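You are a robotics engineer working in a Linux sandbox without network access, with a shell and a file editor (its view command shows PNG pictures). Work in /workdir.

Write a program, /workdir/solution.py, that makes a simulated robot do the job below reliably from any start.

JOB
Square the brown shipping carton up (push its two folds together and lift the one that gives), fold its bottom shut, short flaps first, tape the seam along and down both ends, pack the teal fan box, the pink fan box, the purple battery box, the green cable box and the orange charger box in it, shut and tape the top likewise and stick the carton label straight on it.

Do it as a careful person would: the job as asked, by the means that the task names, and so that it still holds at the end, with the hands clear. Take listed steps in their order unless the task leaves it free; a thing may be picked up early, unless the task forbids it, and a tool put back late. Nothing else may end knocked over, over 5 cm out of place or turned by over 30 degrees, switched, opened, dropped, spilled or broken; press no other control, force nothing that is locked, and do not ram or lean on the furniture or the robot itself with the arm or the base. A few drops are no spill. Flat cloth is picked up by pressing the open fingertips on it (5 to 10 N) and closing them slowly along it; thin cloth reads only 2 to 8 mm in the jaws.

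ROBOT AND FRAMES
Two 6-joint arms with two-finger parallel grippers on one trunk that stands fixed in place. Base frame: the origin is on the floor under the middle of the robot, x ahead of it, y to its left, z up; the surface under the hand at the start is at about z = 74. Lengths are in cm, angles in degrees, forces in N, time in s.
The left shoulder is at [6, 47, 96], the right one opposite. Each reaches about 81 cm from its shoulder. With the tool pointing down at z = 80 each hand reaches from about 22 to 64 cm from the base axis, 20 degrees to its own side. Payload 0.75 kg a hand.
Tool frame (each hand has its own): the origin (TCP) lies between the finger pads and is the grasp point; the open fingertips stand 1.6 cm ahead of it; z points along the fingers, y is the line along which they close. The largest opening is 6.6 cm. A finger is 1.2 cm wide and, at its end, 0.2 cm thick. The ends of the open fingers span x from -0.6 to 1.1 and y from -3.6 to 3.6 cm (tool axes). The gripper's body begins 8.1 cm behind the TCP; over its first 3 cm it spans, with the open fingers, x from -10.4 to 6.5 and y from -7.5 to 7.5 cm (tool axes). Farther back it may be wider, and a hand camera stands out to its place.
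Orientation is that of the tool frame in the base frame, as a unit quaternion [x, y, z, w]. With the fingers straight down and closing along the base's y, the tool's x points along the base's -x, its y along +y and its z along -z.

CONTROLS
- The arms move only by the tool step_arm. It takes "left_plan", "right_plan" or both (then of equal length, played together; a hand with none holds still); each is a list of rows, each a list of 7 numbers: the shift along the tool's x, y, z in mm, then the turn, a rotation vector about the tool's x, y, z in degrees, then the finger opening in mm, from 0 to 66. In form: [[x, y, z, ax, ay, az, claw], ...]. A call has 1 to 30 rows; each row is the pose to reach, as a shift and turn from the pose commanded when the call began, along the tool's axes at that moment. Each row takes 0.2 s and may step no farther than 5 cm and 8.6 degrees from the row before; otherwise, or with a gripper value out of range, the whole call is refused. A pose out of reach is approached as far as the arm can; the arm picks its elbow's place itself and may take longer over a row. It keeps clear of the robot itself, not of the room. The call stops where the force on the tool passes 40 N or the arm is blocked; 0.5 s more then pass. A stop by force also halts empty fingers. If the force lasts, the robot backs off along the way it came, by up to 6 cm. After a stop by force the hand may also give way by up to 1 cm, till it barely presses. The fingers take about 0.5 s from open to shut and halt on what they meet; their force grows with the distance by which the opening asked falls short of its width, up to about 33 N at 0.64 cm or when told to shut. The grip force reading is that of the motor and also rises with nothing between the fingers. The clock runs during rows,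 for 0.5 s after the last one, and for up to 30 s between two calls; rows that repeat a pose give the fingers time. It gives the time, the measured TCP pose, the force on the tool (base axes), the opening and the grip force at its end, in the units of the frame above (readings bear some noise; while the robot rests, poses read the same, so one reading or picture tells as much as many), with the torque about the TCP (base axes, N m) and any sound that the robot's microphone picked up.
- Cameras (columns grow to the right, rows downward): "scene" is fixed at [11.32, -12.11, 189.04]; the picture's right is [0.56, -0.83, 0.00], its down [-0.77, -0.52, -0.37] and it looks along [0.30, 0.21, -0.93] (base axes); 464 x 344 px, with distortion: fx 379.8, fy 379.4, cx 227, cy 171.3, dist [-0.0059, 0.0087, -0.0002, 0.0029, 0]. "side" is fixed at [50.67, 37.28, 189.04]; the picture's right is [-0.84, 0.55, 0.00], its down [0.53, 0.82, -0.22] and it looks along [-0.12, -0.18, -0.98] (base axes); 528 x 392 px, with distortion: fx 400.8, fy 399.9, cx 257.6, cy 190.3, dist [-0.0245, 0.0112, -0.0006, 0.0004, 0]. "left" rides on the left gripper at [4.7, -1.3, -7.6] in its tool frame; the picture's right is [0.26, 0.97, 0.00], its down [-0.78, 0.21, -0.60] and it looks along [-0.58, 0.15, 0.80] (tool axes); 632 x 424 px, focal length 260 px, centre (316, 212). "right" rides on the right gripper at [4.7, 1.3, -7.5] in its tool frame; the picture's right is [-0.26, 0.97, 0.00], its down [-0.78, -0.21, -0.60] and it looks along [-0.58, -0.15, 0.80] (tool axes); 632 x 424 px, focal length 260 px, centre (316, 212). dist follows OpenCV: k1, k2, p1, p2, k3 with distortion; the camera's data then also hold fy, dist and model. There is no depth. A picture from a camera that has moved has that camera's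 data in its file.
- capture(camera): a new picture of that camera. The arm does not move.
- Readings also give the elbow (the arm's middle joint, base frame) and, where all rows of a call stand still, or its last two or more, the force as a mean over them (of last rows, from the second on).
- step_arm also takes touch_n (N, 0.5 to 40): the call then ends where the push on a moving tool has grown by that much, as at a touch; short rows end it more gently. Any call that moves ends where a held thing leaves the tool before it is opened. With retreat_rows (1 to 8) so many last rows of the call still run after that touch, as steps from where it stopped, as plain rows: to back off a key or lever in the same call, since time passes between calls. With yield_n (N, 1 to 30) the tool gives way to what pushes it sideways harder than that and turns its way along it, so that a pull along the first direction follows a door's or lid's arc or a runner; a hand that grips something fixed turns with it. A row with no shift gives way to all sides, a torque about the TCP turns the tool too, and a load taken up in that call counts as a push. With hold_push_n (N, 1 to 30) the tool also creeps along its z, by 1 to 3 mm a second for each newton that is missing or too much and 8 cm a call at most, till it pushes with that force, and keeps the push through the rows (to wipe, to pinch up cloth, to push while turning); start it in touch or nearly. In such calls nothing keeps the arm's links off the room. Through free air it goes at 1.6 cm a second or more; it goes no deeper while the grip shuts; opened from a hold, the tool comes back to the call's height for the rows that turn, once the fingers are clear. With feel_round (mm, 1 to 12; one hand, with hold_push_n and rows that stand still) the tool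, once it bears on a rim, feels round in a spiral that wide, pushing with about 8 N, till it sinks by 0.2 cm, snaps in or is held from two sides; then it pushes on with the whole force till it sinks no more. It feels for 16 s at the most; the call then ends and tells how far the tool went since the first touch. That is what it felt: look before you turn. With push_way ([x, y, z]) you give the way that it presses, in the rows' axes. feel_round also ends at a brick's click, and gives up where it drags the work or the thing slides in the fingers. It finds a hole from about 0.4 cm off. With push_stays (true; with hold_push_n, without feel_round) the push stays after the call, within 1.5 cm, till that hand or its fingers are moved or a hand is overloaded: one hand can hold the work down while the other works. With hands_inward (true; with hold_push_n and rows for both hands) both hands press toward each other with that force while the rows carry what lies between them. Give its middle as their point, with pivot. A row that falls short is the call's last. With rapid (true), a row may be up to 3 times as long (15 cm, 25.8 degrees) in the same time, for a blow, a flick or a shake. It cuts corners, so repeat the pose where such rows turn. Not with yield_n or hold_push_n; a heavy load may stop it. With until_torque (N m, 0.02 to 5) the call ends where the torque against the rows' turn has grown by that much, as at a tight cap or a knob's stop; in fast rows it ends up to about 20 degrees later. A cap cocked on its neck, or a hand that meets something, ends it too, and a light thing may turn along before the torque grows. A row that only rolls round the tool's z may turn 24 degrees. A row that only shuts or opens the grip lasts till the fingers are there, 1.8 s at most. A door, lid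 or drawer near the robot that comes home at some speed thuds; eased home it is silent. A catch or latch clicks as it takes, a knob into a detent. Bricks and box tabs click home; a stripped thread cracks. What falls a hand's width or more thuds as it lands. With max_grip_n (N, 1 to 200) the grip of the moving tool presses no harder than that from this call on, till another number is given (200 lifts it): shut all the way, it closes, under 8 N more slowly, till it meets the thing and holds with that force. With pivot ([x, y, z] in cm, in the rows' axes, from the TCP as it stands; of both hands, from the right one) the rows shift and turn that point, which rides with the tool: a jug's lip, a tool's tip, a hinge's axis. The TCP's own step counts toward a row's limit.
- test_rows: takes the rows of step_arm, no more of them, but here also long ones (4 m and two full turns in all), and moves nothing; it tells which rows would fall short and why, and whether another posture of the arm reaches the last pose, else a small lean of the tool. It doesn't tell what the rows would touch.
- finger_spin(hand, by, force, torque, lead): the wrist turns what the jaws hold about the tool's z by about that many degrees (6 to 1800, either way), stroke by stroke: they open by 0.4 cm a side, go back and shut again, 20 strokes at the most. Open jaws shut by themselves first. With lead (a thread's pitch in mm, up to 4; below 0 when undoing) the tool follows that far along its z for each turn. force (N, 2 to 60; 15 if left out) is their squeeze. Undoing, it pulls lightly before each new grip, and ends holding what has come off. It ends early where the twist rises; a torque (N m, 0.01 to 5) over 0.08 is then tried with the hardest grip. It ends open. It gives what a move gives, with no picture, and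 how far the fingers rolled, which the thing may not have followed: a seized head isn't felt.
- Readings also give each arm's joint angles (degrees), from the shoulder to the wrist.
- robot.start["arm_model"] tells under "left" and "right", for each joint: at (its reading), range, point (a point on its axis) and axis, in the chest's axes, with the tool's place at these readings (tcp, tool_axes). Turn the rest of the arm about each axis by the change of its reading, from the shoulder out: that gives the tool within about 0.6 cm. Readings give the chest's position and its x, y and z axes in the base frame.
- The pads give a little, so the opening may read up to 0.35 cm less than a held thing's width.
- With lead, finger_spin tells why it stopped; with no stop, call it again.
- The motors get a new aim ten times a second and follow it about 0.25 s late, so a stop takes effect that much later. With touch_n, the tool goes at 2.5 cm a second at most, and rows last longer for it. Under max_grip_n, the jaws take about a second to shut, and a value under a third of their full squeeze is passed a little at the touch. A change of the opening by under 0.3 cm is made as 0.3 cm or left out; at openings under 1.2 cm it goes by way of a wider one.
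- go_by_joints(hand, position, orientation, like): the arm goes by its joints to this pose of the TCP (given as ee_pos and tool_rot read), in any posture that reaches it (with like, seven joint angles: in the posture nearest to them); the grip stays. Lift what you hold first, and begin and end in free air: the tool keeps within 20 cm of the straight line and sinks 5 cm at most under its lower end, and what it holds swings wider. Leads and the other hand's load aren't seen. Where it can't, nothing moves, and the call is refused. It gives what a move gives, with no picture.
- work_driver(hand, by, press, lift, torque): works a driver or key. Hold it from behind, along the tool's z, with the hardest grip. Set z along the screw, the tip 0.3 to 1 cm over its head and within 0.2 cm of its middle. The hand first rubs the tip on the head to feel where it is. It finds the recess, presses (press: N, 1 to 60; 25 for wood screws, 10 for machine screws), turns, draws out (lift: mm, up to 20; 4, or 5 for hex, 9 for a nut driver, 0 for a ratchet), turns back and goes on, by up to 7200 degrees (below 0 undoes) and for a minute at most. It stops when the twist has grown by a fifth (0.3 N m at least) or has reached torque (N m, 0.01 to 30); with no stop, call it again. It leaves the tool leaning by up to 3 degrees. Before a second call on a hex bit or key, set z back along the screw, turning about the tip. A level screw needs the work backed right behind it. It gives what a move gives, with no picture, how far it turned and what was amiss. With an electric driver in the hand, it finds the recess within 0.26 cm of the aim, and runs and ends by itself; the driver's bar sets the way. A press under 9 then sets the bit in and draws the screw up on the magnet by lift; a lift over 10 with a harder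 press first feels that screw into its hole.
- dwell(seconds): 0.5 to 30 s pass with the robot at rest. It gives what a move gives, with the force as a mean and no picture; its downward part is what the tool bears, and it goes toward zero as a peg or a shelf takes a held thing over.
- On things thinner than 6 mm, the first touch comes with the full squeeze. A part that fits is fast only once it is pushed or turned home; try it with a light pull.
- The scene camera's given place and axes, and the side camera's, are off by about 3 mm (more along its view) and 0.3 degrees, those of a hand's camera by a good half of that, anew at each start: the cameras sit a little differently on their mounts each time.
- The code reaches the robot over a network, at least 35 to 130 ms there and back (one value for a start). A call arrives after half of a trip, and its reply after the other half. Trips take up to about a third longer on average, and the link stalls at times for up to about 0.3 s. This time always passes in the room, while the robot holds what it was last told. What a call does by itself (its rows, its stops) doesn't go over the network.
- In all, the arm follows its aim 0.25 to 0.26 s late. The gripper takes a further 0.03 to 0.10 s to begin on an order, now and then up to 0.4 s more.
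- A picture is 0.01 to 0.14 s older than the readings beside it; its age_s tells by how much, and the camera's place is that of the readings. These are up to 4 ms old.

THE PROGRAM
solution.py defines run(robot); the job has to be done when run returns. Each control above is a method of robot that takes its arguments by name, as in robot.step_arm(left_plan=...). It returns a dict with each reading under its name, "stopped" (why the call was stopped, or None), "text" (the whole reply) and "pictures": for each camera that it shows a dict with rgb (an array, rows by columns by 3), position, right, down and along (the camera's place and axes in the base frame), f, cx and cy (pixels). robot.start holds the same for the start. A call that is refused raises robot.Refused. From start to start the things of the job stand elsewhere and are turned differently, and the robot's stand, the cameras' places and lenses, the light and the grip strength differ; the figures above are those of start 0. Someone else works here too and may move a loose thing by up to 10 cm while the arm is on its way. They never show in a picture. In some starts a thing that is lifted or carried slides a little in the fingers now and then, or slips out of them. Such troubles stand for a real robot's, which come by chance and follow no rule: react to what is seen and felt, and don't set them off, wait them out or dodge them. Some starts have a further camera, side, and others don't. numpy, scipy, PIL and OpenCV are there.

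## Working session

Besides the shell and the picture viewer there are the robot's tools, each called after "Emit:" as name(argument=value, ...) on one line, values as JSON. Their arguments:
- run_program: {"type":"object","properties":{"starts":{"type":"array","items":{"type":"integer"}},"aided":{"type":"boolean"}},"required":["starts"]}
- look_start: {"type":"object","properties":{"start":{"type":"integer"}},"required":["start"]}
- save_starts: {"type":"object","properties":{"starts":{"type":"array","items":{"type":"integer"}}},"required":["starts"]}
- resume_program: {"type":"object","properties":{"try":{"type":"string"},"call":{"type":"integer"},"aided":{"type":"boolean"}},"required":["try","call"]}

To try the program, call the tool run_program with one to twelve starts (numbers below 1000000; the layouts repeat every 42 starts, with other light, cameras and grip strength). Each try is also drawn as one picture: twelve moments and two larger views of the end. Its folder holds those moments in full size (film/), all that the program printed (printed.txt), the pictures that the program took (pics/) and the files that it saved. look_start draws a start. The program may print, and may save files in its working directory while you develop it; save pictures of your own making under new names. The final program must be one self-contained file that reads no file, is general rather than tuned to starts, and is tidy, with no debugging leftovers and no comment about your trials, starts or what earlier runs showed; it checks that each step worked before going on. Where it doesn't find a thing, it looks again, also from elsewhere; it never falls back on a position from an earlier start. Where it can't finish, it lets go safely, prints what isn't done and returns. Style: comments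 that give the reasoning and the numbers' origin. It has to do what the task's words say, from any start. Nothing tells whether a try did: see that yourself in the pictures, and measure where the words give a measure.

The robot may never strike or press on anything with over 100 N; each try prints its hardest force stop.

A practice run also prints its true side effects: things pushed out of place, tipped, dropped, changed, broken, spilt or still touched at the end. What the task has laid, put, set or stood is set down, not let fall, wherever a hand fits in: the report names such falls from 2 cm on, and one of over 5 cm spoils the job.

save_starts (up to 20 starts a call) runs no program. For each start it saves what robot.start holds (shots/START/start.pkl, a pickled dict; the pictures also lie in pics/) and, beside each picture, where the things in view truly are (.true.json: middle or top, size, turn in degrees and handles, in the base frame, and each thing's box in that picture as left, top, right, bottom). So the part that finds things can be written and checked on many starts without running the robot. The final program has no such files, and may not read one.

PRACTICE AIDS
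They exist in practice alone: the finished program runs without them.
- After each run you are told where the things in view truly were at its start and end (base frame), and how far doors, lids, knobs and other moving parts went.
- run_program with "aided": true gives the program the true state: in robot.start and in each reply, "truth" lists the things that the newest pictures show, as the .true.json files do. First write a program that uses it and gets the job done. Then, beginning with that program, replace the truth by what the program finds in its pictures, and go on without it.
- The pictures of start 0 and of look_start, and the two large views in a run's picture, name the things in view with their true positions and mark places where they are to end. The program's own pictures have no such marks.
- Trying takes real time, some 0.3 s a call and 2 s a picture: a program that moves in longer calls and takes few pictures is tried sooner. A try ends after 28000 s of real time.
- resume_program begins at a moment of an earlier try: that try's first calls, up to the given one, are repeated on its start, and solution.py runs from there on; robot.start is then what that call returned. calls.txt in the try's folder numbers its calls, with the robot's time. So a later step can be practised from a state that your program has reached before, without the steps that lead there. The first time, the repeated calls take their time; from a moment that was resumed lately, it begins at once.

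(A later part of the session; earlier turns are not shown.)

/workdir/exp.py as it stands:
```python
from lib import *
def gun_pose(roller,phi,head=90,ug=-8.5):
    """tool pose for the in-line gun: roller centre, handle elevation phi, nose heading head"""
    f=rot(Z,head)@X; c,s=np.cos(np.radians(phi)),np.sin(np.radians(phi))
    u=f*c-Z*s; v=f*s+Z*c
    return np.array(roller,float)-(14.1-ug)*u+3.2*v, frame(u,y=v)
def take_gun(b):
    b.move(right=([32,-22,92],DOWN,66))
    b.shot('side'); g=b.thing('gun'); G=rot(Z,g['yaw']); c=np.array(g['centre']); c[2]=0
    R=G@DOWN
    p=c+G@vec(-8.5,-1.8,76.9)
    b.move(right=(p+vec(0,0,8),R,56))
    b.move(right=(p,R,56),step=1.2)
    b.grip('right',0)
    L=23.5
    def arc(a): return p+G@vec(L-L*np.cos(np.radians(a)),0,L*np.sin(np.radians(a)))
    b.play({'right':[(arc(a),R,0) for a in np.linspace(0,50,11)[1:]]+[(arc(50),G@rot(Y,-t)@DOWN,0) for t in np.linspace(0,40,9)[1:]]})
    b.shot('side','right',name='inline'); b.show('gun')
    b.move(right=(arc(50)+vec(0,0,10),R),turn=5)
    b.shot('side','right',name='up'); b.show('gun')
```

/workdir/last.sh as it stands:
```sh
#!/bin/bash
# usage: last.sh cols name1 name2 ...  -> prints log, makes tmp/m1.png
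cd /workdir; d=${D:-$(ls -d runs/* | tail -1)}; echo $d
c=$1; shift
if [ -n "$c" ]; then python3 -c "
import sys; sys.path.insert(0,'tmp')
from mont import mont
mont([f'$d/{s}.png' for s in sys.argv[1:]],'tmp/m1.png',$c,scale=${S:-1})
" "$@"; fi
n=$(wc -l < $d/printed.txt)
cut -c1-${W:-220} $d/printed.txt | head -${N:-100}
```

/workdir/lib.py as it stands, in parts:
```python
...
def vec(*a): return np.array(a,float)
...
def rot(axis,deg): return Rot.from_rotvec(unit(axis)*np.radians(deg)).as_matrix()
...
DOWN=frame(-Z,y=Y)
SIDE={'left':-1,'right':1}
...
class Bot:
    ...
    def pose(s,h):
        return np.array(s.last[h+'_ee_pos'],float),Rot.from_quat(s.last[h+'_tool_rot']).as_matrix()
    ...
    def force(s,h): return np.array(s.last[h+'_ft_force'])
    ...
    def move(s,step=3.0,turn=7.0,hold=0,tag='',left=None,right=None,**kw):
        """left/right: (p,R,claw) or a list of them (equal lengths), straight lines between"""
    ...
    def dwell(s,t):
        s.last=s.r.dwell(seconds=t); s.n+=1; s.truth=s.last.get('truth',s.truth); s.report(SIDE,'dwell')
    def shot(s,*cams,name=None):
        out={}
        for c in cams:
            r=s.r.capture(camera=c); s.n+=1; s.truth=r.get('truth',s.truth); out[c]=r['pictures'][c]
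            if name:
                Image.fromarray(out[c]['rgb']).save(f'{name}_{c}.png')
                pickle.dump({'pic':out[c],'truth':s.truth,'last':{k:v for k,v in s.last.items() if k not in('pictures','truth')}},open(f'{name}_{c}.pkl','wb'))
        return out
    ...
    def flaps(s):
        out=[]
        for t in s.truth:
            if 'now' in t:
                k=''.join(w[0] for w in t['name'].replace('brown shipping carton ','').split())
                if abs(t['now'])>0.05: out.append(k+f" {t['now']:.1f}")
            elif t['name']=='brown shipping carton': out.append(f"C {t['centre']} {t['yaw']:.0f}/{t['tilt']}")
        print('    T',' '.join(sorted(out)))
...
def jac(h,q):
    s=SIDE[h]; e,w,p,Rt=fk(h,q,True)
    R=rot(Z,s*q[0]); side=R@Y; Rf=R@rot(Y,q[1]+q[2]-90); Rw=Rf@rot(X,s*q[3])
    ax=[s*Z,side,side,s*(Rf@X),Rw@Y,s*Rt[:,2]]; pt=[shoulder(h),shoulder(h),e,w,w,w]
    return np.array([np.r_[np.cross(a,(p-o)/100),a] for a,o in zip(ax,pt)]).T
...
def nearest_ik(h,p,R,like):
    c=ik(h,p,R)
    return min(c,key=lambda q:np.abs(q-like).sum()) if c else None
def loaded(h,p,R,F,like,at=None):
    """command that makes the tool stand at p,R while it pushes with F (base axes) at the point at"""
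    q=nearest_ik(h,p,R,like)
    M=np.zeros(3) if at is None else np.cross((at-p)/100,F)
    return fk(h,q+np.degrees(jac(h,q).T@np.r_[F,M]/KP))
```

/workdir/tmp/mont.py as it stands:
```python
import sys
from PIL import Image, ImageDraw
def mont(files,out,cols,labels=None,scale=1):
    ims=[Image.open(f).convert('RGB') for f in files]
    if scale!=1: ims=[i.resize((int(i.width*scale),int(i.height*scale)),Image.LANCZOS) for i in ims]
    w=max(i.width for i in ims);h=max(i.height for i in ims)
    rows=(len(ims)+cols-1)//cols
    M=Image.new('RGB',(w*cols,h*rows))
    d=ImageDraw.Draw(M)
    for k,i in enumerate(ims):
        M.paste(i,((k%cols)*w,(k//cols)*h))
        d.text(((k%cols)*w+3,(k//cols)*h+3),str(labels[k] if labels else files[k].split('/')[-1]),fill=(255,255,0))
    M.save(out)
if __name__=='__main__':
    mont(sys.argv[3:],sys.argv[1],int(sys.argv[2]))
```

Emit:
run_program(starts=[13], aided=true)

```text
start 13: the program ran to its end; ended at 21 s after 24 calls; force stops 1, the hardest at 40 N; side effects: set carton back is still touched; set carton left is still touched; picture: runs/015_start13/film.png
truly, at the start (base frame, cm): brown shipping carton middle [31.7, 21.4, 74.2], turned -85.0 degrees; teal fan box middle [54.3, 35.9, 77.3], turned 176.0 degrees; brown shipping carton inside top [27.3, 21.0, 83.3], turned -85.0 degrees; pink fan box middle [52.5, 50.7, 77.3], turned -108.0 degrees; purple battery box middle [24.6, 47.3, 75.2], turned 79.0 degrees; green cable box middle [35.6, 38.8, 75.2], turned -166.0 degrees; orange charger box middle [32.9, 48.0, 75.7], turned -128.0 degrees; carton label middle [59.6, -34.6, 81.5], turned -96.0 degrees; brown shipping carton back wall middle [33.1, 3.4, 75.2], turned to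 178.0 degrees (shut 90.0, open 0.0); brown shipping carton back bottom flap middle [23.5, 2.7, 75.2], turned to 0.0 degrees (shut 90.0, open 0.0); brown shipping carton right wall middle [33.4, -0.1, 74.5], turned to 2.0 degrees (shut 90.0, open 0.0); brown shipping carton right bottom flap middle [24.2, -0.8, 74.5], turned to -0.0 degrees (shut 90.0, open 0.0); brown shipping carton back top flap middle [42.7, 4.2, 75.2], turned to 0.0 degrees (shut 90.0, open 0.0); brown shipping carton right top flap middle [42.6, 0.7, 74.5], turned to -0.0 degrees (shut 90.0, open 0.0); brown shipping carton front bottom flap middle [22.1, 20.6, 74.2], turned to 0.0 degrees (shut 90.0, open 0.0); brown shipping carton left wall middle [31.4, 24.9, 74.9], turned to 2.0 degrees (shut 90.0, open 0.0)
truly, at the end (base frame, cm): brown shipping carton middle [32.1, 18.9, 74.4], turned -86.0 degrees; teal fan box middle [54.7, 35.8, 77.3], turned 177.0 degrees; brown shipping carton inside top [27.6, 18.7, 83.5], turned -86.0 degrees; pink fan box middle [52.5, 50.7, 77.3], turned -108.0 degrees; purple battery box middle [24.6, 47.3, 75.2], turned 79.0 degrees; green cable box middle [35.6, 38.8, 75.2], turned -166.0 degrees; orange charger box middle [32.9, 48.0, 75.7], turned -128.0 degrees; carton label middle [59.6, -34.6, 81.5], turned -96.0 degrees; brown shipping carton left wall middle [31.6, 24.8, 80.4], turned to 40.3 degrees (shut 90.0, open 0.0); brown shipping carton right wall middle [33.6, -0.4, 80.6], turned to 40.3 degrees (shut 90.0, open 0.0); brown shipping carton left top flap middle [40.8, 25.5, 80.4], turned to 0.0 degrees (shut 90.0, open 0.0); brown shipping carton left bottom flap middle [22.4, 24.1, 80.4], turned to 0.0 degrees (shut 90.0, open 0.0); brown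 shipping carton back wall middle [33.1, 5.5, 86.6], turned to 139.7 degrees (shut 90.0, open 0.0); brown shipping carton right bottom flap middle [24.4, -1.1, 80.5], turned to -0.0 degrees (shut 90.0, open 0.0); brown shipping carton right top flap middle [42.8, 0.3, 80.5], turned to -0.0 degrees (shut 90.0, open 0.0); brown shipping carton back bottom flap middle [23.5, 4.7, 86.6], turned to 0.0 degrees (shut 90.0, open 0.0)
truly, parts that move: brown shipping carton back wall turns from 90 (shut) to 0 (open) degrees: 178 at the start, 139.2 to 178 on the way, 139.7 at the end; brown shipping carton back bottom flap turns from 90 (shut) to 0 (open) degrees: 0 at the start, 0 to 0 on the way, 0 at the end; brown shipping carton right wall turns from 90 (shut) to 0 (open) degrees: 2 at the start, 2 to 40.8 on the way, 40.3 at the end; brown shipping carton right bottom flap turns from 90 (shut) to 0 (open) degrees: -0 at the start, -0 to -0 on the way, -0 at the end; brown shipping carton back top flap turns from 90 (shut) to 0 (open) degrees: 0 at the start, 0 to 0 on the way, 0 at the end; brown shipping carton right top flap turns from 90 (shut) to 0 (open) degrees: -0 at the start, -0 to -0 on the way, -0 at the end; brown shipping carton front bottom flap turns from 90 (shut) to 0 (open) degrees: 0 at the start, 0 to 0 on the way, 0 at the end; brown shipping carton left wall turns from 90 (shut) to 0 (open) degrees: 2 at the start, 2 to 40.8 on the way, 40.3 at the end
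#4  L p[30.4 34.3 75.7] e[0.1 0.5 0.0] r[0 -0 0] F[-2 4 1] op 0.0/23 R p[33.8 -8.7 76.1] e[0.2 -0.3 0.3] r[0 0 -0] F[-2 -7 2] op 0.0/25
#5  L p[30.4 34.4 75.7] e[0.7 3.0 -0.3] r[2 -0 2] F[-4 32 5] op 0.0/23 R p[34.1 -8.6 76.0] e[4.2 -4.7 -0.9] r[-3 -0 -3] F[1 -32 8] op 0.0/24
    T C [31.7, 21.9, 74.2] -85/0 bw 178.0 lw 2.0 rw 2.0
#7  L p[30.7 34.2 75.8] e[1.1 2.9 -0.2] r[2 -1 2] F[-2 31 1] op 0.0/22 R p[34.0 -8.8 76.0] e[4.0 -5.0 -2.5] r[-5 1 -3] F[8 -24 -2] op 0.0/24
    T C [31.9, 21.8, 74.2] -86/0 bw 178.0 lw 2.0 rw 2.0
#10  L p[30.7 34.1 75.8] e[1.3 2.9 -0.3] r[2 -1 2] F[-2 31 5] op 0.0/22 R p[33.9 -8.8 77.2] e[3.9 -4.9 -2.5] r[-5 0 -3] F[7 -25 -2] op 0.0/25
    T C [31.8, 21.7, 74.2] -86/0 bw 174.0 lw 6.0 rw 6.0
#13  L p[30.8 34.1 75.8] e[1.2 2.5 -0.2] r[2 -1 2] F[-3 27 5] op 0.0/23 R p[33.9 -8.6 79.2] e[3.0 -3.6 -1.8] r[-3 0 -2] F[6 -20 -0] op 0.0/25
    T C [31.9, 21.7, 74.2] -86/0 bw 167.6 lw 12.4 rw 12.4
#16  L p[31.1 33.5 75.8] e[1.2 2.1 -0.1] r[2 -1 2] F[-1 18 2] op 0.0/23 R p[34.2 -8.2 82.8] e[2.4 -2.2 -0.8] r[-1 -0 -2] F[4 -12 3] op 0.0/25
    T C [32.1, 21.1, 74.2] -85/0 bw 155.5 lw 24.5 rw 24.5
#19  L p[31.1 31.6 75.7] e[0.8 1.3 -0.0] r[1 -1 1] F[-3 14 8] op 0.0/23 R p[34.0 -7.6 87.0] e[1.3 -0.9 -0.2] r[-0 -0 -1] F[3 -6 3] op 0.0/25
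    T C [32.1, 19.1, 74.2] -85/0 bw 139.2 lw 40.8 rw 40.8
#22  L p[31.1 31.5 75.7] e[0.5 4.4 0.3] r[9 -0 1] F[0 -1 2] op 0.0/23 R p[33.8 -7.6 87.7] e[0.9 -1.1 -3.4] r[-5 -1 -1] F[-1 -3 2] op 0.0/24 STOP
    {'stopped in row 3 (left hand)': 'the force on the tool passed its limit at 40 N (the readings are from after the stop); the'}
    T C [32.1, 18.9, 74.4] -86/1 bw 139.7 lw 40.3 rw 40.3
```

```bash
cd /workdir; N=0 S=0.9 ./last.sh 3 t25_side t60_side t90_side r70_side r40_side t90_scene
```

```text
runs/015_start13Traceback (most recent call last):
  File "<string>", line 4, in <module>
    mont([f'runs/015_start13/{s}.png' for s in sys.argv[1:]],'tmp/m1.png',3,scale=0.9)
    ~~~~^^^^^^^^^^^^^^^^^^^^^^^^^^^^^^^^^^^^^^^^^^^^^^^^^^^^^^^^^^^^^^^^^^^^^^^^^^^^^^
  File "/workdir/tmp/mont.py", line 4, in mont
    ims=[Image.open(f).convert('RGB') for f in files]
         ~~~~~~~~~~^^^
    fp = builtins.open(filename, "rb")
FileNotFoundError: [Errno 2] No such file or directory: 'runs/015_start13/t90_side.png'
```

View /workdir/tmp/m1.png

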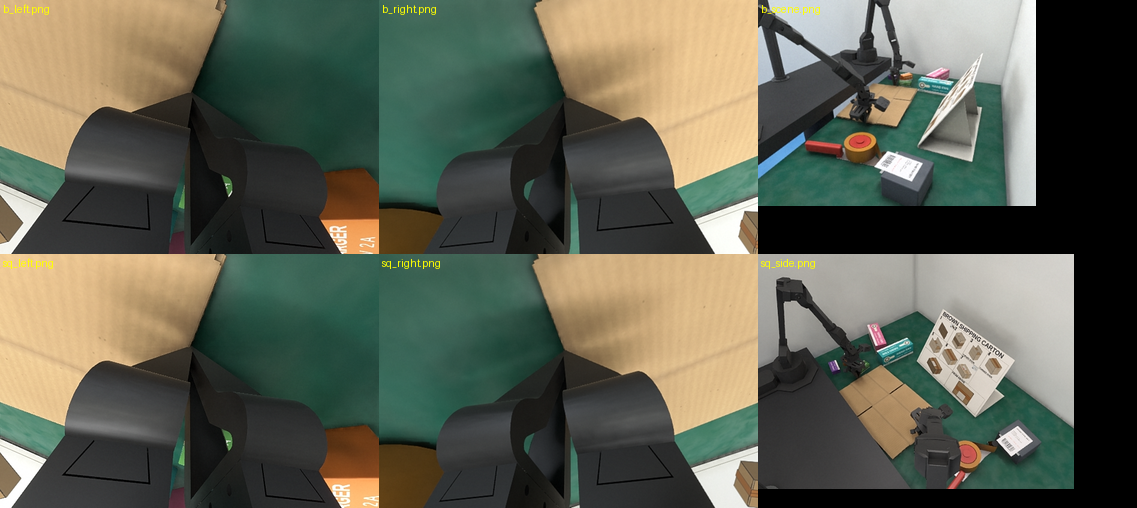

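```bash
cd /workdir; N=0 S=1.3 ./last.sh 2 t40_side t60_side t40_scene t60_scene; cat > tmp/stiff2.py <<'E'
import sys,glob; sys.path.insert(0,'/workdir')
from lib import *
def logs(f):
    with open(f,'rb') as fh:
        while True:
            try: yield pickle.load(fh)
            except EOFError: return
A=[];B=[]
for f in sorted(glob.glob('runs/*/log.pkl')):
    for e in logs(f):
        L=e['last']
        if L['stopped'] or any('out of reach' in k for k in L): continue
        for h in e['hands']:
            q=np.delete(L[h+'_joint angles'],2); qc=nearest_ik(h,*e['cmd'][h],q)
            qm=nearest_ik(h,np.array(L[h+'_ee_pos']),Rot.from_quat(L[h+'_tool_rot']).as_matrix(),q)
            if qc is None or qm is None or abs(q[4])<20: continue
            tau=-jac(h,q).T@np.r_[L[h+'_ft_force'],L[h+'_moment']]
            A.append(np.radians(qc-qm));B.append(tau)
A=np.array(A);B=np.array(B);print(len(A))
for j in range(6):
    M=np.c_[A[:,j],np.ones(len(A))]; w=np.linalg.lstsq(M,B[:,j],rcond=None)[0]
    print(j,w,'res',np.std(M@w-B[:,j]).round(3),'range',np.ptp(B[:,j]).round(2))
E
python3 tmp/stiff2.py
```

```text
runs/015_start13
20
0 [76.7  -0.02] res 0.343 range 9.53
1 [76.51 -0.45] res 1.011 range 5.31
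2 [262.28  -1.13] res 1.133 range 9.24
3 [43.95  0.14] res 0.71 range 3.55
4 [96.54  0.25] res 0.532 range 6.44
5 [8.12 0.12] res 0.108 range 0.52
```

View /workdir/tmp/m1.png

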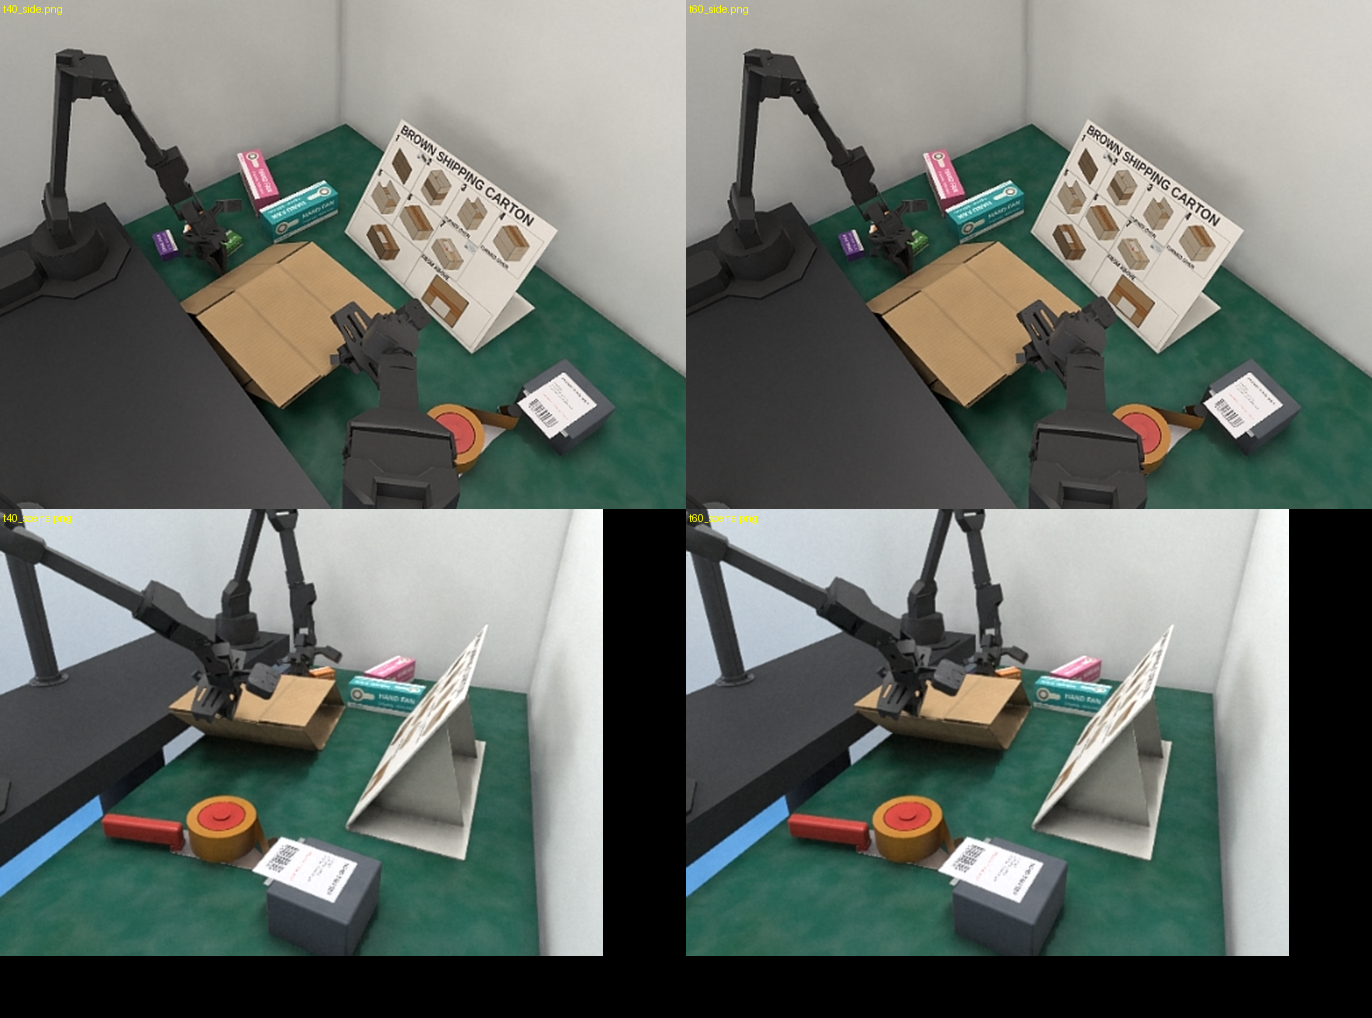

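```bash
cd /workdir; sed -i 's/^KP=vec.*/KP=vec(77,265,260,44,96,10)/' lib.py; cat > solution.py <<'E'
import sys
sys.path.insert(0,'/workdir')
from exp import *
def run(robot):
    b=Bot(robot)
    c={'centre':[31.7,21.4,74.2],'yaw':-85}
    C=rot(Z,c['yaw']+90); o=vec(*c['centre'][:2],74)
    def P(x,y,z): return o+C@vec(x,y,z)
    def hand(h,y,z,tilt,x=0,F=None):
        s=SIDE[h]
        R=C@rot(X,s*tilt)@DOWN
        p=P(x,y,z)-1.8*R[:,2]
        if F is not None: p,R=loaded(h,p,R,C@F,b.q(h))
        return p,R,0
    def yl(th): return 12.7-18*(1-np.cos(np.radians(min(th,90))))*0.8
    def both(th,f,lift=0):
        a=np.radians(th)
        yr=yl(th)-43.4+18*(1-np.cos(a))
        return dict(right=hand('right',yr,-0.8+18*(np.sin(a)-0.035),12+min(th,90)*0.3,F=vec(0,f,lift)),left=hand('left',yl(th),0.4,min(48,12+th*0.5),F=vec(0,-f,0)))
    for th,f in ((45,6),(60,4),(75,3),(90,3)):
        b.move(**both(th,f,1),step=0.8,turn=3,hold=1)
        b.shot('scene','side',name=f't{th}'); b.flaps()
        if b.last['stopped']: return
    for th in (80,70,60,50,40):
        b.move(right=hand('right',yl(90)-25.4-18*np.cos(np.radians(th)),15,39),step=0.8,hold=1)
        b.shot('scene','side',name=f'r{th}'); b.flaps()
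    b.dwell(5); b.shot('scene'); b.flaps()
E
```

```text
(no output)
```

Emit:
resume_program(try="015_start13", call=19, aided=true)

```text
start 13: the program ran to its end; ended at 42 s after 29 calls; force stops 0; side effects: none; picture: runs/016_start13/film.png
truly, at the start (base frame, cm): brown shipping carton middle [31.7, 21.4, 74.2], turned -85.0 degrees; teal fan box middle [54.3, 35.9, 77.3], turned 176.0 degrees; brown shipping carton inside top [27.3, 21.0, 83.3], turned -85.0 degrees; pink fan box middle [52.5, 50.7, 77.3], turned -108.0 degrees; purple battery box middle [24.6, 47.3, 75.2], turned 79.0 degrees; green cable box middle [35.6, 38.8, 75.2], turned -166.0 degrees; orange charger box middle [32.9, 48.0, 75.7], turned -128.0 degrees; carton label middle [59.6, -34.6, 81.5], turned -96.0 degrees; brown shipping carton back wall middle [33.1, 3.4, 75.2], turned to 178.0 degrees (shut 90.0, open 0.0); brown shipping carton back bottom flap middle [23.5, 2.7, 75.2], turned to 0.0 degrees (shut 90.0, open 0.0); brown shipping carton right wall middle [33.4, -0.1, 74.5], turned to 2.0 degrees (shut 90.0, open 0.0); brown shipping carton right bottom flap middle [24.2, -0.8, 74.5], turned to -0.0 degrees (shut 90.0, open 0.0); brown shipping carton back top flap middle [42.7, 4.2, 75.2], turned to 0.0 degrees (shut 90.0, open 0.0); brown shipping carton right top flap middle [42.6, 0.7, 74.5], turned to -0.0 degrees (shut 90.0, open 0.0); brown shipping carton front bottom flap middle [22.1, 20.6, 74.2], turned to 0.0 degrees (shut 90.0, open 0.0); brown shipping carton left wall middle [31.4, 24.9, 74.9], turned to 2.0 degrees (shut 90.0, open 0.0)
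truly, at the end (base frame, cm): brown shipping carton middle [32.1, 6.8, 74.2], turned -85.0 degrees; teal fan box middle [54.7, 35.8, 77.3], turned 177.0 degrees; brown shipping carton inside top [27.7, 6.4, 83.3], turned -85.0 degrees; pink fan box middle [52.5, 50.7, 77.3], turned -108.0 degrees; purple battery box middle [24.6, 47.3, 75.2], turned 79.0 degrees; green cable box middle [35.6, 38.8, 75.2], turned -166.0 degrees; orange charger box middle [32.9, 48.0, 75.7], turned -128.0 degrees; carton label middle [59.6, -34.6, 81.5], turned -96.0 degrees; brown shipping carton left wall middle [31.8, 11.1, 78.2], turned to 23.8 degrees (shut 90.0, open 0.0); brown shipping carton back wall middle [33.5, -9.6, 81.8], turned to 156.2 degrees (shut 90.0, open 0.0); brown shipping carton left top flap middle [41.0, 11.9, 78.2], turned to 0.0 degrees (shut 90.0, open 0.0); brown shipping carton left bottom flap middle [22.5, 10.4, 78.3], turned to -1.3 degrees (shut 90.0, open 0.0); brown shipping carton right wall middle [33.8, -14.0, 77.8], turned to 23.8 degrees (shut 90.0, open 0.0); brown shipping carton back top flap middle [43.1, -8.8, 81.8], turned to 0.0 degrees (shut 90.0, open 0.0); brown shipping carton back bottom flap middle [23.9, -10.4, 81.8], turned to 0.0 degrees (shut 90.0, open 0.0); brown shipping carton right top flap middle [43.0, -13.2, 77.8], turned to -0.0 degrees (shut 90.0, open 0.0)
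truly, parts that move: brown shipping carton back wall turns from 90 (shut) to 0 (open) degrees: 178 at the start, 85.4 to 178 on the way, 156.2 at the end; brown shipping carton back bottom flap turns from 90 (shut) to 0 (open) degrees: 0 at the start, 0 to 0 on the way, 0 at the end; brown shipping carton right wall turns from 90 (shut) to 0 (open) degrees: 2 at the start, 2 to 94.6 on the way, 23.8 at the end; brown shipping carton right bottom flap turns from 90 (shut) to 0 (open) degrees: -0 at the start, -0 to -0 on the way, -0 at the end; brown shipping carton back top flap turns from 90 (shut) to 0 (open) degrees: 0 at the start, 0 to 0 on the way, 0 at the end; brown shipping carton right top flap turns from 90 (shut) to 0 (open) degrees: -0 at the start, -0 to -0 on the way, -0 at the end; brown shipping carton front bottom flap turns from 90 (shut) to 0 (open) degrees: 0 at the start, 0 to 0 on the way, 0 at the end; brown shipping carton left wall turns from 90 (shut) to 0 (open) degrees: 2 at the start, 2 to 94.6 on the way, 23.8 at the end
#1  L p[30.9 30.7 76.0] e[0.2 0.5 -0.1] r[1 0 1] F[-0 13 1] op 0.0/23 R p[33.9 -8.0 87.7] e[0.3 -0.1 0.4] r[0 -0 -1] F[5 -7 5] op 0.0/25
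    T C [32.0, 18.1, 74.3] -85/1 bw 135.4 lw 44.6 rw 44.6
#4  L p[31.0 28.0 75.7] e[0.0 0.3 -0.2] r[0 1 1] F[-3 12 1] op 0.0/22 R p[33.5 -7.2 90.7] e[-0.2 0.3 0.6] r[1 -0 -0] F[2 -6 6] op 0.0/25
    T C [32.0, 15.2, 74.2] -85/0 bw 120.4 lbf -2.5 lw 59.7 rw 59.7
#7  L p[31.1 24.5 75.6] e[-0.3 0.0 -0.1] r[0 1 0] F[-3 12 7] op 0.0/23 R p[33.2 -6.2 92.6] e[-0.6 0.8 0.8] r[1 -0 1] F[2 -0 6] op 0.0/25
    T C [32.1, 11.6, 74.3] -85/0 bw 103.6 lbf -1.2 lw 76.4 rw 76.4
#10  L p[31.0 20.1 75.9] e[-0.6 -0.6 0.1] r[-0 1 -1] F[-2 3 1] op 0.0/23 R p[32.7 -5.4 93.1] e[-1.0 0.8 0.8] r[1 -0 1] F[2 0 2] op 0.0/25
    T C [32.1, 7.2, 74.4] -86/1 bw 85.4 ftf 0.1 lbf -2.1 lw 94.6 rw 94.6
#13  R p[33.1 -8.9 90.2] e[-1.4 0.9 -0.2] r[0 1 1] F[4 2 -1] op 0.0/25
    T C [32.0, 7.1, 74.4] -86/1 bw 97.2 lbf -1.4 lw 82.8 rw 82.8
#16  R p[33.5 -11.8 90.1] e[-1.2 1.0 -0.3] r[0 1 1] F[3 3 -2] op 0.0/26
    T C [31.9, 7.0, 74.7] -86/2 bw 109.8 lbf -1.4 lw 70.2 rw 70.2
#19  R p[33.7 -14.6 90.2] e[-1.2 1.1 -0.2] r[0 1 1] F[4 2 -2] op 0.0/25
    T C [32.1, 6.8, 74.6] -85/2 bw 119.0 lbf -1.3 lw 61.0 rw 61.0
#22  R p[34.0 -17.1 90.3] e[-1.1 1.2 -0.1] r[1 1 1] F[3 3 -2] op 0.0/25
    T C [32.1, 6.8, 74.2] -85/0 bw 156.2 lbf -1.3 lw 23.8 rw 23.8
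#25  R p[34.2 -19.3 90.3] e[-1.1 1.2 -0.1] r[1 1 1] F[4 3 -1] op 0.0/25
    T C [32.1, 6.8, 74.2] -85/0 bw 156.2 lbf -1.3 lw 23.8 rw 23.8
#28 dwell L p[30.9 19.7 75.9] e[-0.7 -1.0 0.2] r[-0 1 -1] F[-0 1 2] op 0.0/23 R p[34.2 -19.3 90.3] e[-1.2 1.1 -0.1] r[1 1 1] F[4 1 -2] op 0.0/26
    T C [32.1, 6.8, 74.2] -85/0 bw 156.2 lbf -1.3 lw 23.8 rw 23.8
```

```bash
cd /workdir; cut -c1-110 runs/016_start13/calls.txt | sed -n 17,34p; N=0 S=1 ./last.sh 3 t75_side t90_side r40_side t75_scene t90_scene r40_scene
```

```text
17 17.0 s capture
18 17.1 s capture
19 19.0 s step_arm
20 20.1 s step_arm
21 20.2 s capture
22 20.3 s capture
23 21.9 s step_arm
24 22.0 s capture
25 22.1 s capture
26 24.0 s step_arm
27 24.0 s capture
28 24.2 s capture
29 26.0 s step_arm
30 26.1 s capture
31 26.2 s capture
32 28.3 s step_arm
33 28.3 s capture
34 28.5 s capture
runs/016_start13
```

View /workdir/tmp/m1.png

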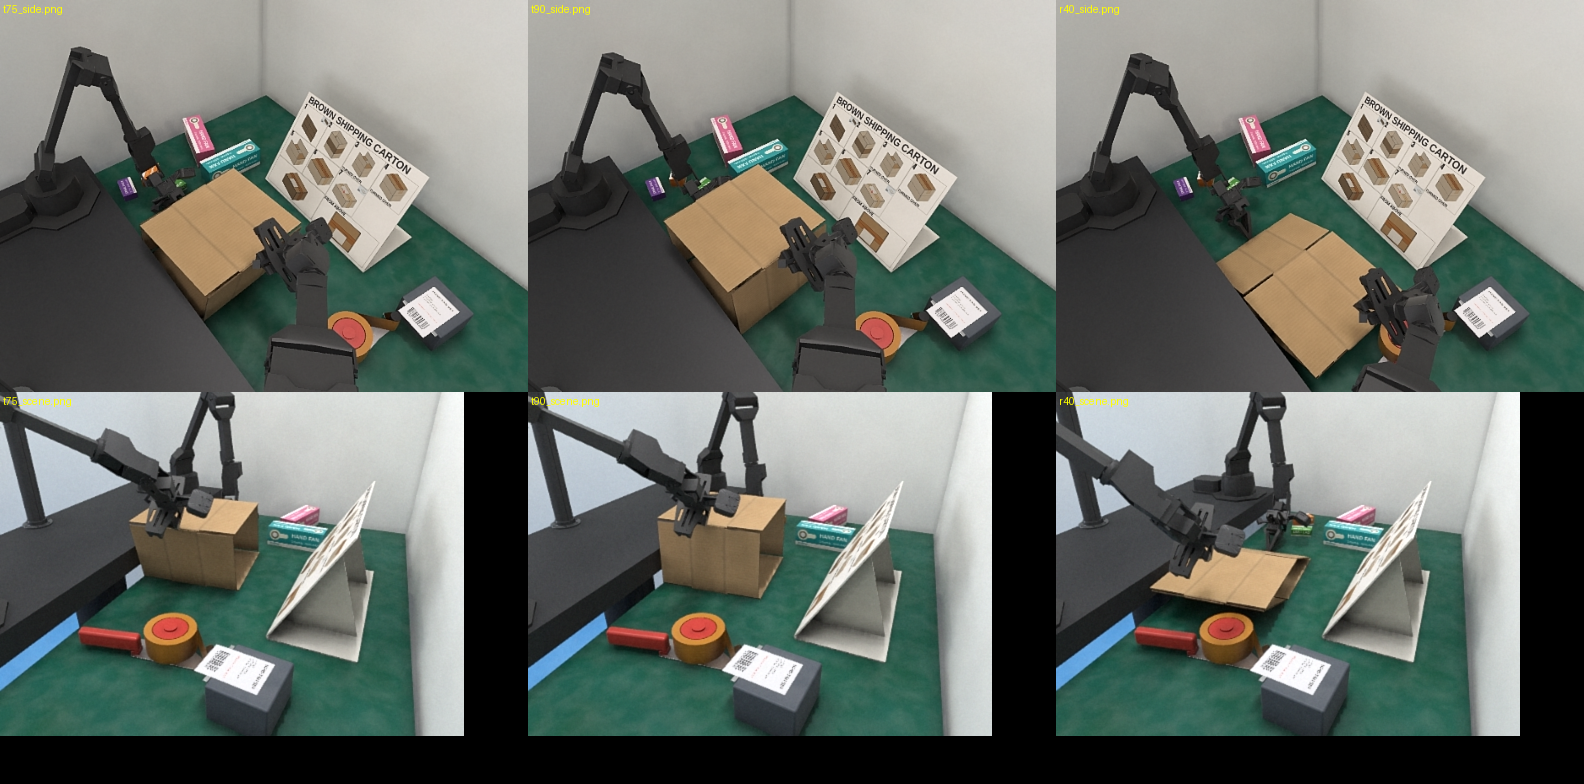

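```bash
cd /workdir; cat > solution.py <<'E'
import sys
sys.path.insert(0,'/workdir')
from exp import *
def run(robot):
    b=Bot(robot)
    c={'centre':[32.1,7.2,74.2],'yaw':-85}
    C=rot(Z,c['yaw']+90); o=vec(*c['centre'][:2],74)
    def P(x,y,z): return o+C@vec(x,y,z)
    def hand(h,y,z,tilt,x=0,F=None):
        s=SIDE[h]
        R=C@rot(X,s*tilt)@DOWN
        p=P(x,y,z)-1.8*R[:,2]
        if F is not None: p,R=loaded(h,p,R,C@F,b.q(h))
        return p,R,0
    b.quiet=True
    b.move(left=hand('left',18,4,48),step=1.5)
    b.shot('scene'); b.flaps()
    b.move(left=hand('left',18,17,30),step=1.5)
    def both(th,gap=0):
        a=np.radians(th); y=-18*np.cos(a); z=18*np.sin(a)
        return dict(right=hand('right',y-12.7-gap,z-1.2,30),left=hand('left',y+12.7+gap,z-1.2,30))
    b.quiet=False
    b.move(**both(94),step=1)
    b.shot('scene'); b.flaps()
    for top in (115,135):
        for th in (105,top,90):
            b.move(**both(th),step=0.8,hold=1)
            b.shot('scene','side',name=f'o{top}_{th}'); b.flaps()
        b.move(**both(90,4),step=0.8,hold=5); b.shot('scene'); b.flaps()
        b.dwell(5); b.shot('scene'); b.flaps()
        b.move(**both(90),step=0.8,hold=1)
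E
```

```text
(no output)
```

Emit:
resume_program(try="016_start13", call=29, aided=true)

```text
start 13: the program ran to its end; ended at 69 s after 33 calls; force stops 0; side effects: set carton right is still touched; set carton left is still touched; picture: runs/017_start13/film.png
truly, at the start (base frame, cm): brown shipping carton middle [31.7, 21.4, 74.2], turned -85.0 degrees; teal fan box middle [54.3, 35.9, 77.3], turned 176.0 degrees; brown shipping carton inside top [27.3, 21.0, 83.3], turned -85.0 degrees; pink fan box middle [52.5, 50.7, 77.3], turned -108.0 degrees; purple battery box middle [24.6, 47.3, 75.2], turned 79.0 degrees; green cable box middle [35.6, 38.8, 75.2], turned -166.0 degrees; orange charger box middle [32.9, 48.0, 75.7], turned -128.0 degrees; carton label middle [59.6, -34.6, 81.5], turned -96.0 degrees; brown shipping carton back wall middle [33.1, 3.4, 75.2], turned to 178.0 degrees (shut 90.0, open 0.0); brown shipping carton back bottom flap middle [23.5, 2.7, 75.2], turned to 0.0 degrees (shut 90.0, open 0.0); brown shipping carton right wall middle [33.4, -0.1, 74.5], turned to 2.0 degrees (shut 90.0, open 0.0); brown shipping carton right bottom flap middle [24.2, -0.8, 74.5], turned to -0.0 degrees (shut 90.0, open 0.0); brown shipping carton back top flap middle [42.7, 4.2, 75.2], turned to 0.0 degrees (shut 90.0, open 0.0); brown shipping carton right top flap middle [42.6, 0.7, 74.5], turned to -0.0 degrees (shut 90.0, open 0.0); brown shipping carton front bottom flap middle [22.1, 20.6, 74.2], turned to 0.0 degrees (shut 90.0, open 0.0); brown shipping carton left wall middle [31.4, 24.9, 74.9], turned to 2.0 degrees (shut 90.0, open 0.0)
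truly, at the end (base frame, cm): brown shipping carton middle [33.0, 1.7, 74.2], turned -86.0 degrees; teal fan box middle [54.7, 35.8, 77.3], turned 177.0 degrees; pink fan box middle [52.5, 50.7, 77.3], turned -108.0 degrees; purple battery box middle [24.6, 47.3, 75.2], turned 79.0 degrees; green cable box middle [35.6, 38.8, 75.2], turned -166.0 degrees; orange charger box middle [32.9, 48.0, 75.7], turned -128.0 degrees; carton label middle [59.6, -34.6, 81.5], turned -96.0 degrees; brown shipping carton right wall middle [33.7, -8.3, 83.0], turned to 107.2 degrees (shut 90.0, open 0.0); brown shipping carton left wall middle [31.8, 17.0, 82.9], turned to 107.2 degrees (shut 90.0, open 0.0); brown shipping carton right bottom flap middle [24.5, -9.0, 83.0], turned to -0.0 degrees (shut 90.0, open 0.0); brown shipping carton left bottom flap middle [22.6, 16.4, 82.9], turned to -1.5 degrees (shut 90.0, open 0.0); brown shipping carton right top flap middle [42.9, -7.6, 83.0], turned to -0.0 degrees (shut 90.0, open 0.0); brown shipping carton back wall middle [32.6, 7.0, 91.7], turned to 72.8 degrees (shut 90.0, open 0.0); brown shipping carton left top flap middle [41.0, 17.7, 82.9], turned to 0.0 degrees (shut 90.0, open 0.0); brown shipping carton back bottom flap middle [23.0, 6.3, 91.7], turned to 0.0 degrees (shut 90.0, open 0.0); brown shipping carton back top flap middle [42.2, 7.7, 91.7], turned to 0.0 degrees (shut 90.0, open 0.0)
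truly, parts that move: brown shipping carton back wall turns from 90 (shut) to 0 (open) degrees: 178 at the start, 45 to 178 on the way, 72.8 at the end; brown shipping carton back bottom flap turns from 90 (shut) to 0 (open) degrees: 0 at the start, 0 to 0 on the way, 0 at the end; brown shipping carton right wall turns from 90 (shut) to 0 (open) degrees: 2 at the start, 2 to 135 on the way, 107.2 at the end; brown shipping carton right bottom flap turns from 90 (shut) to 0 (open) degrees: -0 at the start, -0 to -0 on the way, -0 at the end; brown shipping carton back top flap turns from 90 (shut) to 0 (open) degrees: 0 at the start, 0 to 0 on the way, 0 at the end; brown shipping carton right top flap turns from 90 (shut) to 0 (open) degrees: -0 at the start, -0 to -0 on the way, -0 at the end; brown shipping carton front bottom flap turns from 90 (shut) to 0 (open) degrees: 0 at the start, 0 to 0 on the way, 0 at the end; brown shipping carton left wall turns from 90 (shut) to 0 (open) degrees: 2 at the start, 2 to 135 on the way, 107.2 at the end
.0/22 R p[32.8 -4.8 93.3] e[-0.4 0.3 1.0] r[2 -0 0] F[-6 -6 11] op 0.0/25
    T C [32.1, 7.2, 74.2] -86/0 bw 85.6 lbf -0.9 lw 94.4 rw 94.4
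#6  L p[30.6 25.3 91.2] e[0.1 -0.1 -0.5] r[1 0 -0] F[4 1 -3] op 0.0/22 R p[32.6 -1.4 92.9] e[-0.3 0.3 1.2] r[1 -0 -0] F[-4 -4 11] op 0.0/25
    T C [32.3, 7.3, 74.2] -86/0 bw 75.1 lbf -0.9 lw 104.9 rw 104.9
#9  L p[30.3 28.3 90.2] e[0.1 -0.1 -0.5] r[1 0 -1] F[4 2 -2] op 0.0/23 R p[32.3 1.7 91.8] e[-0.3 0.5 1.2] r[2 -0 -0] F[-2 -4 12] op 0.0/25
    T C [32.3, 7.3, 74.2] -86/0 bw 64.5 lbf 1.4 lw 115.5 rw 115.5
#12  L p[30.7 21.3 91.9] e[-0.2 0.6 -0.5] r[1 0 0] F[-3 8 -0] op 0.0/23 R p[33.1 -5.8 93.4] e[-0.2 0.5 1.0] r[2 -1 1] F[-1 -3 13] op 0.0/25
    T C [32.1, 7.1, 74.3] -85/1 bw 88.5 lbf -1.5 lw 91.5 rw 91.5
#15  L p[30.4 24.1 92.0] e[-0.1 -0.6 -0.3] r[0 0 -0] F[3 -2 -2] op 0.0/23 R p[33.3 -9.6 92.9] e[-0.4 0.7 0.6] r[1 -0 1] F[-1 -1 10] op 0.0/25
    T C [32.2, 7.2, 74.2] -86/0 bw 101.0 lbf -1.5 lw 79.0 rw 79.0
#17 dwell L p[30.4 24.2 92.0] e[-0.2 -0.6 -0.3] r[0 0 -0] F[2 -2 -0] op 0.0/23 R p[33.3 -9.8 92.9] e[-0.3 0.6 0.5] r[1 -0 1] F[-1 -0 10] op 0.0/25
    T C [32.2, 7.2, 74.2] -86/0 bw 101.6 lbf -1.5 lw 78.4 rw 78.4
#19  L p[30.6 20.9 92.1] e[-0.3 0.2 -0.2] r[1 0 -0] F[-4 8 2] op 0.0/23 R p[33.2 -6.2 93.4] e[-0.1 0.1 1.0] r[1 -0 0] F[-5 -9 14] op 0.0/25
#20  L p[30.5 25.3 91.2] e[0.0 -0.0 -0.6] r[1 0 -1] F[4 1 -2] op 0.0/23 R p[32.7 -1.4 92.8] e[-0.2 0.3 1.1] r[1 -0 0] F[-2 -5 12] op 0.0/25
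    T C [32.3, 7.3, 74.2] -86/0 bw 74.9 lbf -1.4 lw 105.1 rw 105.1
#23  L p[30.1 32.9 87.5] e[0.3 -0.5 0.4] r[-0 -1 -0] F[-0 -0 7] op 0.0/23 R p[32.8 6.2 88.5] e[0.7 -0.2 1.4] r[1 -1 -0] F[-4 -12 13] op 0.0/25
    T C [33.2, 6.5, 74.7] -85/3 bw 45.0 lbf 0.6 lw 135.0 rw 135.0
#26  L p[30.6 20.9 92.3] e[-0.3 0.2 -0.0] r[0 0 -0] F[-3 3 2] op 0.0/23 R p[33.1 -6.4 91.3] e[-0.1 -0.0 -1.1] r[-1 1 0] F[4 4 -1] op 0.0/25
    T C [33.0, 1.5, 74.2] -85/0 bw 70.8 lbf -1.5 lw 109.2 rw 109.2
#29  L p[30.5 24.2 92.1] e[-0.1 -0.5 -0.2] r[0 0 -0] F[4 -2 -2] op 0.0/23 R p[33.4 -10.2 91.4] e[-0.3 0.1 -0.9] r[-1 1 1] F[4 3 -1] op 0.0/25
    T C [33.0, 1.5, 74.2] -85/0 bw 83.6 lbf -1.5 lw 96.4 rw 96.4
#31 dwell L p[30.4 24.3 92.1] e[-0.1 -0.4 -0.2] r[0 0 -0] F[3 -2 -1] op 0.0/23 R p[33.3 -10.3 91.5] e[-0.3 0.1 -0.9] r[-1 1 1] F[2 2 -2] op 0.0/25
    T C [33.0, 1.5, 74.2] -85/0 bw 83.8 lbf -1.5 lw 96.2 rw 96.2
#33  L p[30.5 20.8 92.3] e[-0.4 0.0 -0.1] r[0 0 -0] F[-3 3 0] op 0.0/23 R p[32.8 -6.6 92.1] e[-0.5 -0.3 -0.2] r[-0 0 0] F[-4 -4 0] op 0.0/25
```

```bash
cd /workdir; cat > solution.py <<'E'
import sys
sys.path.insert(0,'/workdir')
from exp import *
def run(robot):
    b=Bot(robot)
    b.quiet=True
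    for k in range(6):
        p,R=b.cmd['right']
        b.move(right=(p+vec(0,-2.5,0.0),R),step=0.6,hold=3)
        b.shot('scene'); print(b.pose('right')[0],b.force('right'));b.flaps()
    b.dwell(10); b.shot('scene','side',name='e'); b.flaps()
E
```

```text
(no output)
```

Emit:
resume_program(try="017_start13", call=60, aided=true)

```text
start 13: the program ran to its end; ended at 91 s after 15 calls; force stops 0; side effects: none; picture: runs/018_start13/film.png
truly, at the start (base frame, cm): brown shipping carton middle [31.7, 21.4, 74.2], turned -85.0 degrees; teal fan box middle [54.3, 35.9, 77.3], turned 176.0 degrees; brown shipping carton inside top [27.3, 21.0, 83.3], turned -85.0 degrees; pink fan box middle [52.5, 50.7, 77.3], turned -108.0 degrees; purple battery box middle [24.6, 47.3, 75.2], turned 79.0 degrees; green cable box middle [35.6, 38.8, 75.2], turned -166.0 degrees; orange charger box middle [32.9, 48.0, 75.7], turned -128.0 degrees; carton label middle [59.6, -34.6, 81.5], turned -96.0 degrees; brown shipping carton back wall middle [33.1, 3.4, 75.2], turned to 178.0 degrees (shut 90.0, open 0.0); brown shipping carton back bottom flap middle [23.5, 2.7, 75.2], turned to 0.0 degrees (shut 90.0, open 0.0); brown shipping carton right wall middle [33.4, -0.1, 74.5], turned to 2.0 degrees (shut 90.0, open 0.0); brown shipping carton right bottom flap middle [24.2, -0.8, 74.5], turned to -0.0 degrees (shut 90.0, open 0.0); brown shipping carton back top flap middle [42.7, 4.2, 75.2], turned to 0.0 degrees (shut 90.0, open 0.0); brown shipping carton right top flap middle [42.6, 0.7, 74.5], turned to -0.0 degrees (shut 90.0, open 0.0); brown shipping carton front bottom flap middle [22.1, 20.6, 74.2], turned to 0.0 degrees (shut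 90.0, open 0.0); brown shipping carton left wall middle [31.4, 24.9, 74.9], turned to 2.0 degrees (shut 90.0, open 0.0)
truly, at the end (base frame, cm): brown shipping carton middle [33.0, 1.5, 74.2], turned -85.0 degrees; teal fan box middle [54.7, 35.8, 77.3], turned 177.0 degrees; pink fan box middle [52.5, 50.7, 77.3], turned -108.0 degrees; purple battery box middle [24.6, 47.3, 75.2], turned 79.0 degrees; green cable box middle [35.6, 38.8, 75.2], turned -166.0 degrees; orange charger box middle [32.9, 48.0, 75.7], turned -128.0 degrees; carton label middle [59.6, -34.6, 81.5], turned -96.0 degrees; brown shipping carton left wall middle [32.1, 12.7, 83.3], turned to 80.5 degrees (shut 90.0, open 0.0); brown shipping carton right wall middle [34.2, -12.6, 83.2], turned to 80.5 degrees (shut 90.0, open 0.0); brown shipping carton right bottom flap middle [25.0, -13.3, 83.2], turned to -0.0 degrees (shut 90.0, open 0.0); brown shipping carton left bottom flap middle [22.9, 12.1, 83.3], turned to -1.5 degrees (shut 90.0, open 0.0); red tape gun middle [39.1, -28.4, 76.9], turned 11.0 degrees; brown shipping carton left top flap middle [41.3, 13.4, 83.3], turned to 0.0 degrees (shut 90.0, open 0.0); brown shipping carton right top flap middle [43.4, -11.8, 83.2], turned to -0.0 degrees (shut 90.0, open 0.0); brown shipping carton back wall middle [33.3, -1.4, 92.3], turned to 99.5 degrees (shut 90.0, open 0.0); brown shipping carton back bottom flap middle [23.7, -2.2, 92.3], turned to 0.0 degrees (shut 90.0, open 0.0)
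truly, parts that move: brown shipping carton back wall turns from 90 (shut) to 0 (open) degrees: 178 at the start, 45 to 178 on the way, 99.5 at the end; brown shipping carton back bottom flap turns from 90 (shut) to 0 (open) degrees: 0 at the start, 0 to 0 on the way, 0 at the end; brown shipping carton right wall turns from 90 (shut) to 0 (open) degrees: 2 at the start, 2 to 135 on the way, 80.5 at the end; brown shipping carton right bottom flap turns from 90 (shut) to 0 (open) degrees: -0 at the start, -0 to -0 on the way, -0 at the end; brown shipping carton back top flap turns from 90 (shut) to 0 (open) degrees: 0 at the start, 0 to 0 on the way, 0 at the end; brown shipping carton right top flap turns from 90 (shut) to 0 (open) degrees: -0 at the start, -0 to -0 on the way, -0 at the end; brown shipping carton front bottom flap turns from 90 (shut) to 0 (open) degrees: 0 at the start, 0 to 0 on the way, 0 at the end; brown shipping carton left wall turns from 90 (shut) to 0 (open) degrees: 2 at the start, 2 to 135 on the way, 80.5 at the end
[ 33.29 -12.57  91.53] [ 3.   4.  -2.2]
    T C [33.0, 1.5, 74.2] -85/0 bw 91.7 lbf -1.5 lw 88.3 rw 88.3
[ 33.16 -15.1   91.47] [ 3.1  2.  -2.3]
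    T C [33.0, 1.5, 74.2] -85/0 bw 99.3 lbf -1.5 lw 80.7 rw 80.7
[ 33.31 -17.65  91.6 ] [ 3.6  3.1 -2. ]
    T C [33.0, 1.5, 74.2] -85/0 bw 99.5 lbf -1.5 lw 80.5 rw 80.5
[ 33.35 -20.1   91.55] [ 3.8  3.5 -1.3]
    T C [33.0, 1.5, 74.2] -85/0 bw 99.5 lbf -1.5 lw 80.5 rw 80.5
[ 33.32 -22.63  91.51] [ 4.7  2.2 -1.9]
    T C [33.0, 1.5, 74.2] -85/0 bw 99.5 lbf -1.5 lw 80.5 rw 80.5
[ 33.39 -25.08  91.57] [ 3.7  1.9 -1.2]
    T C [33.0, 1.5, 74.2] -85/0 bw 99.5 lbf -1.5 lw 80.5 rw 80.5
    T C [33.0, 1.5, 74.2] -85/0 bw 99.5 lbf -1.5 lw 80.5 rw 80.5
```

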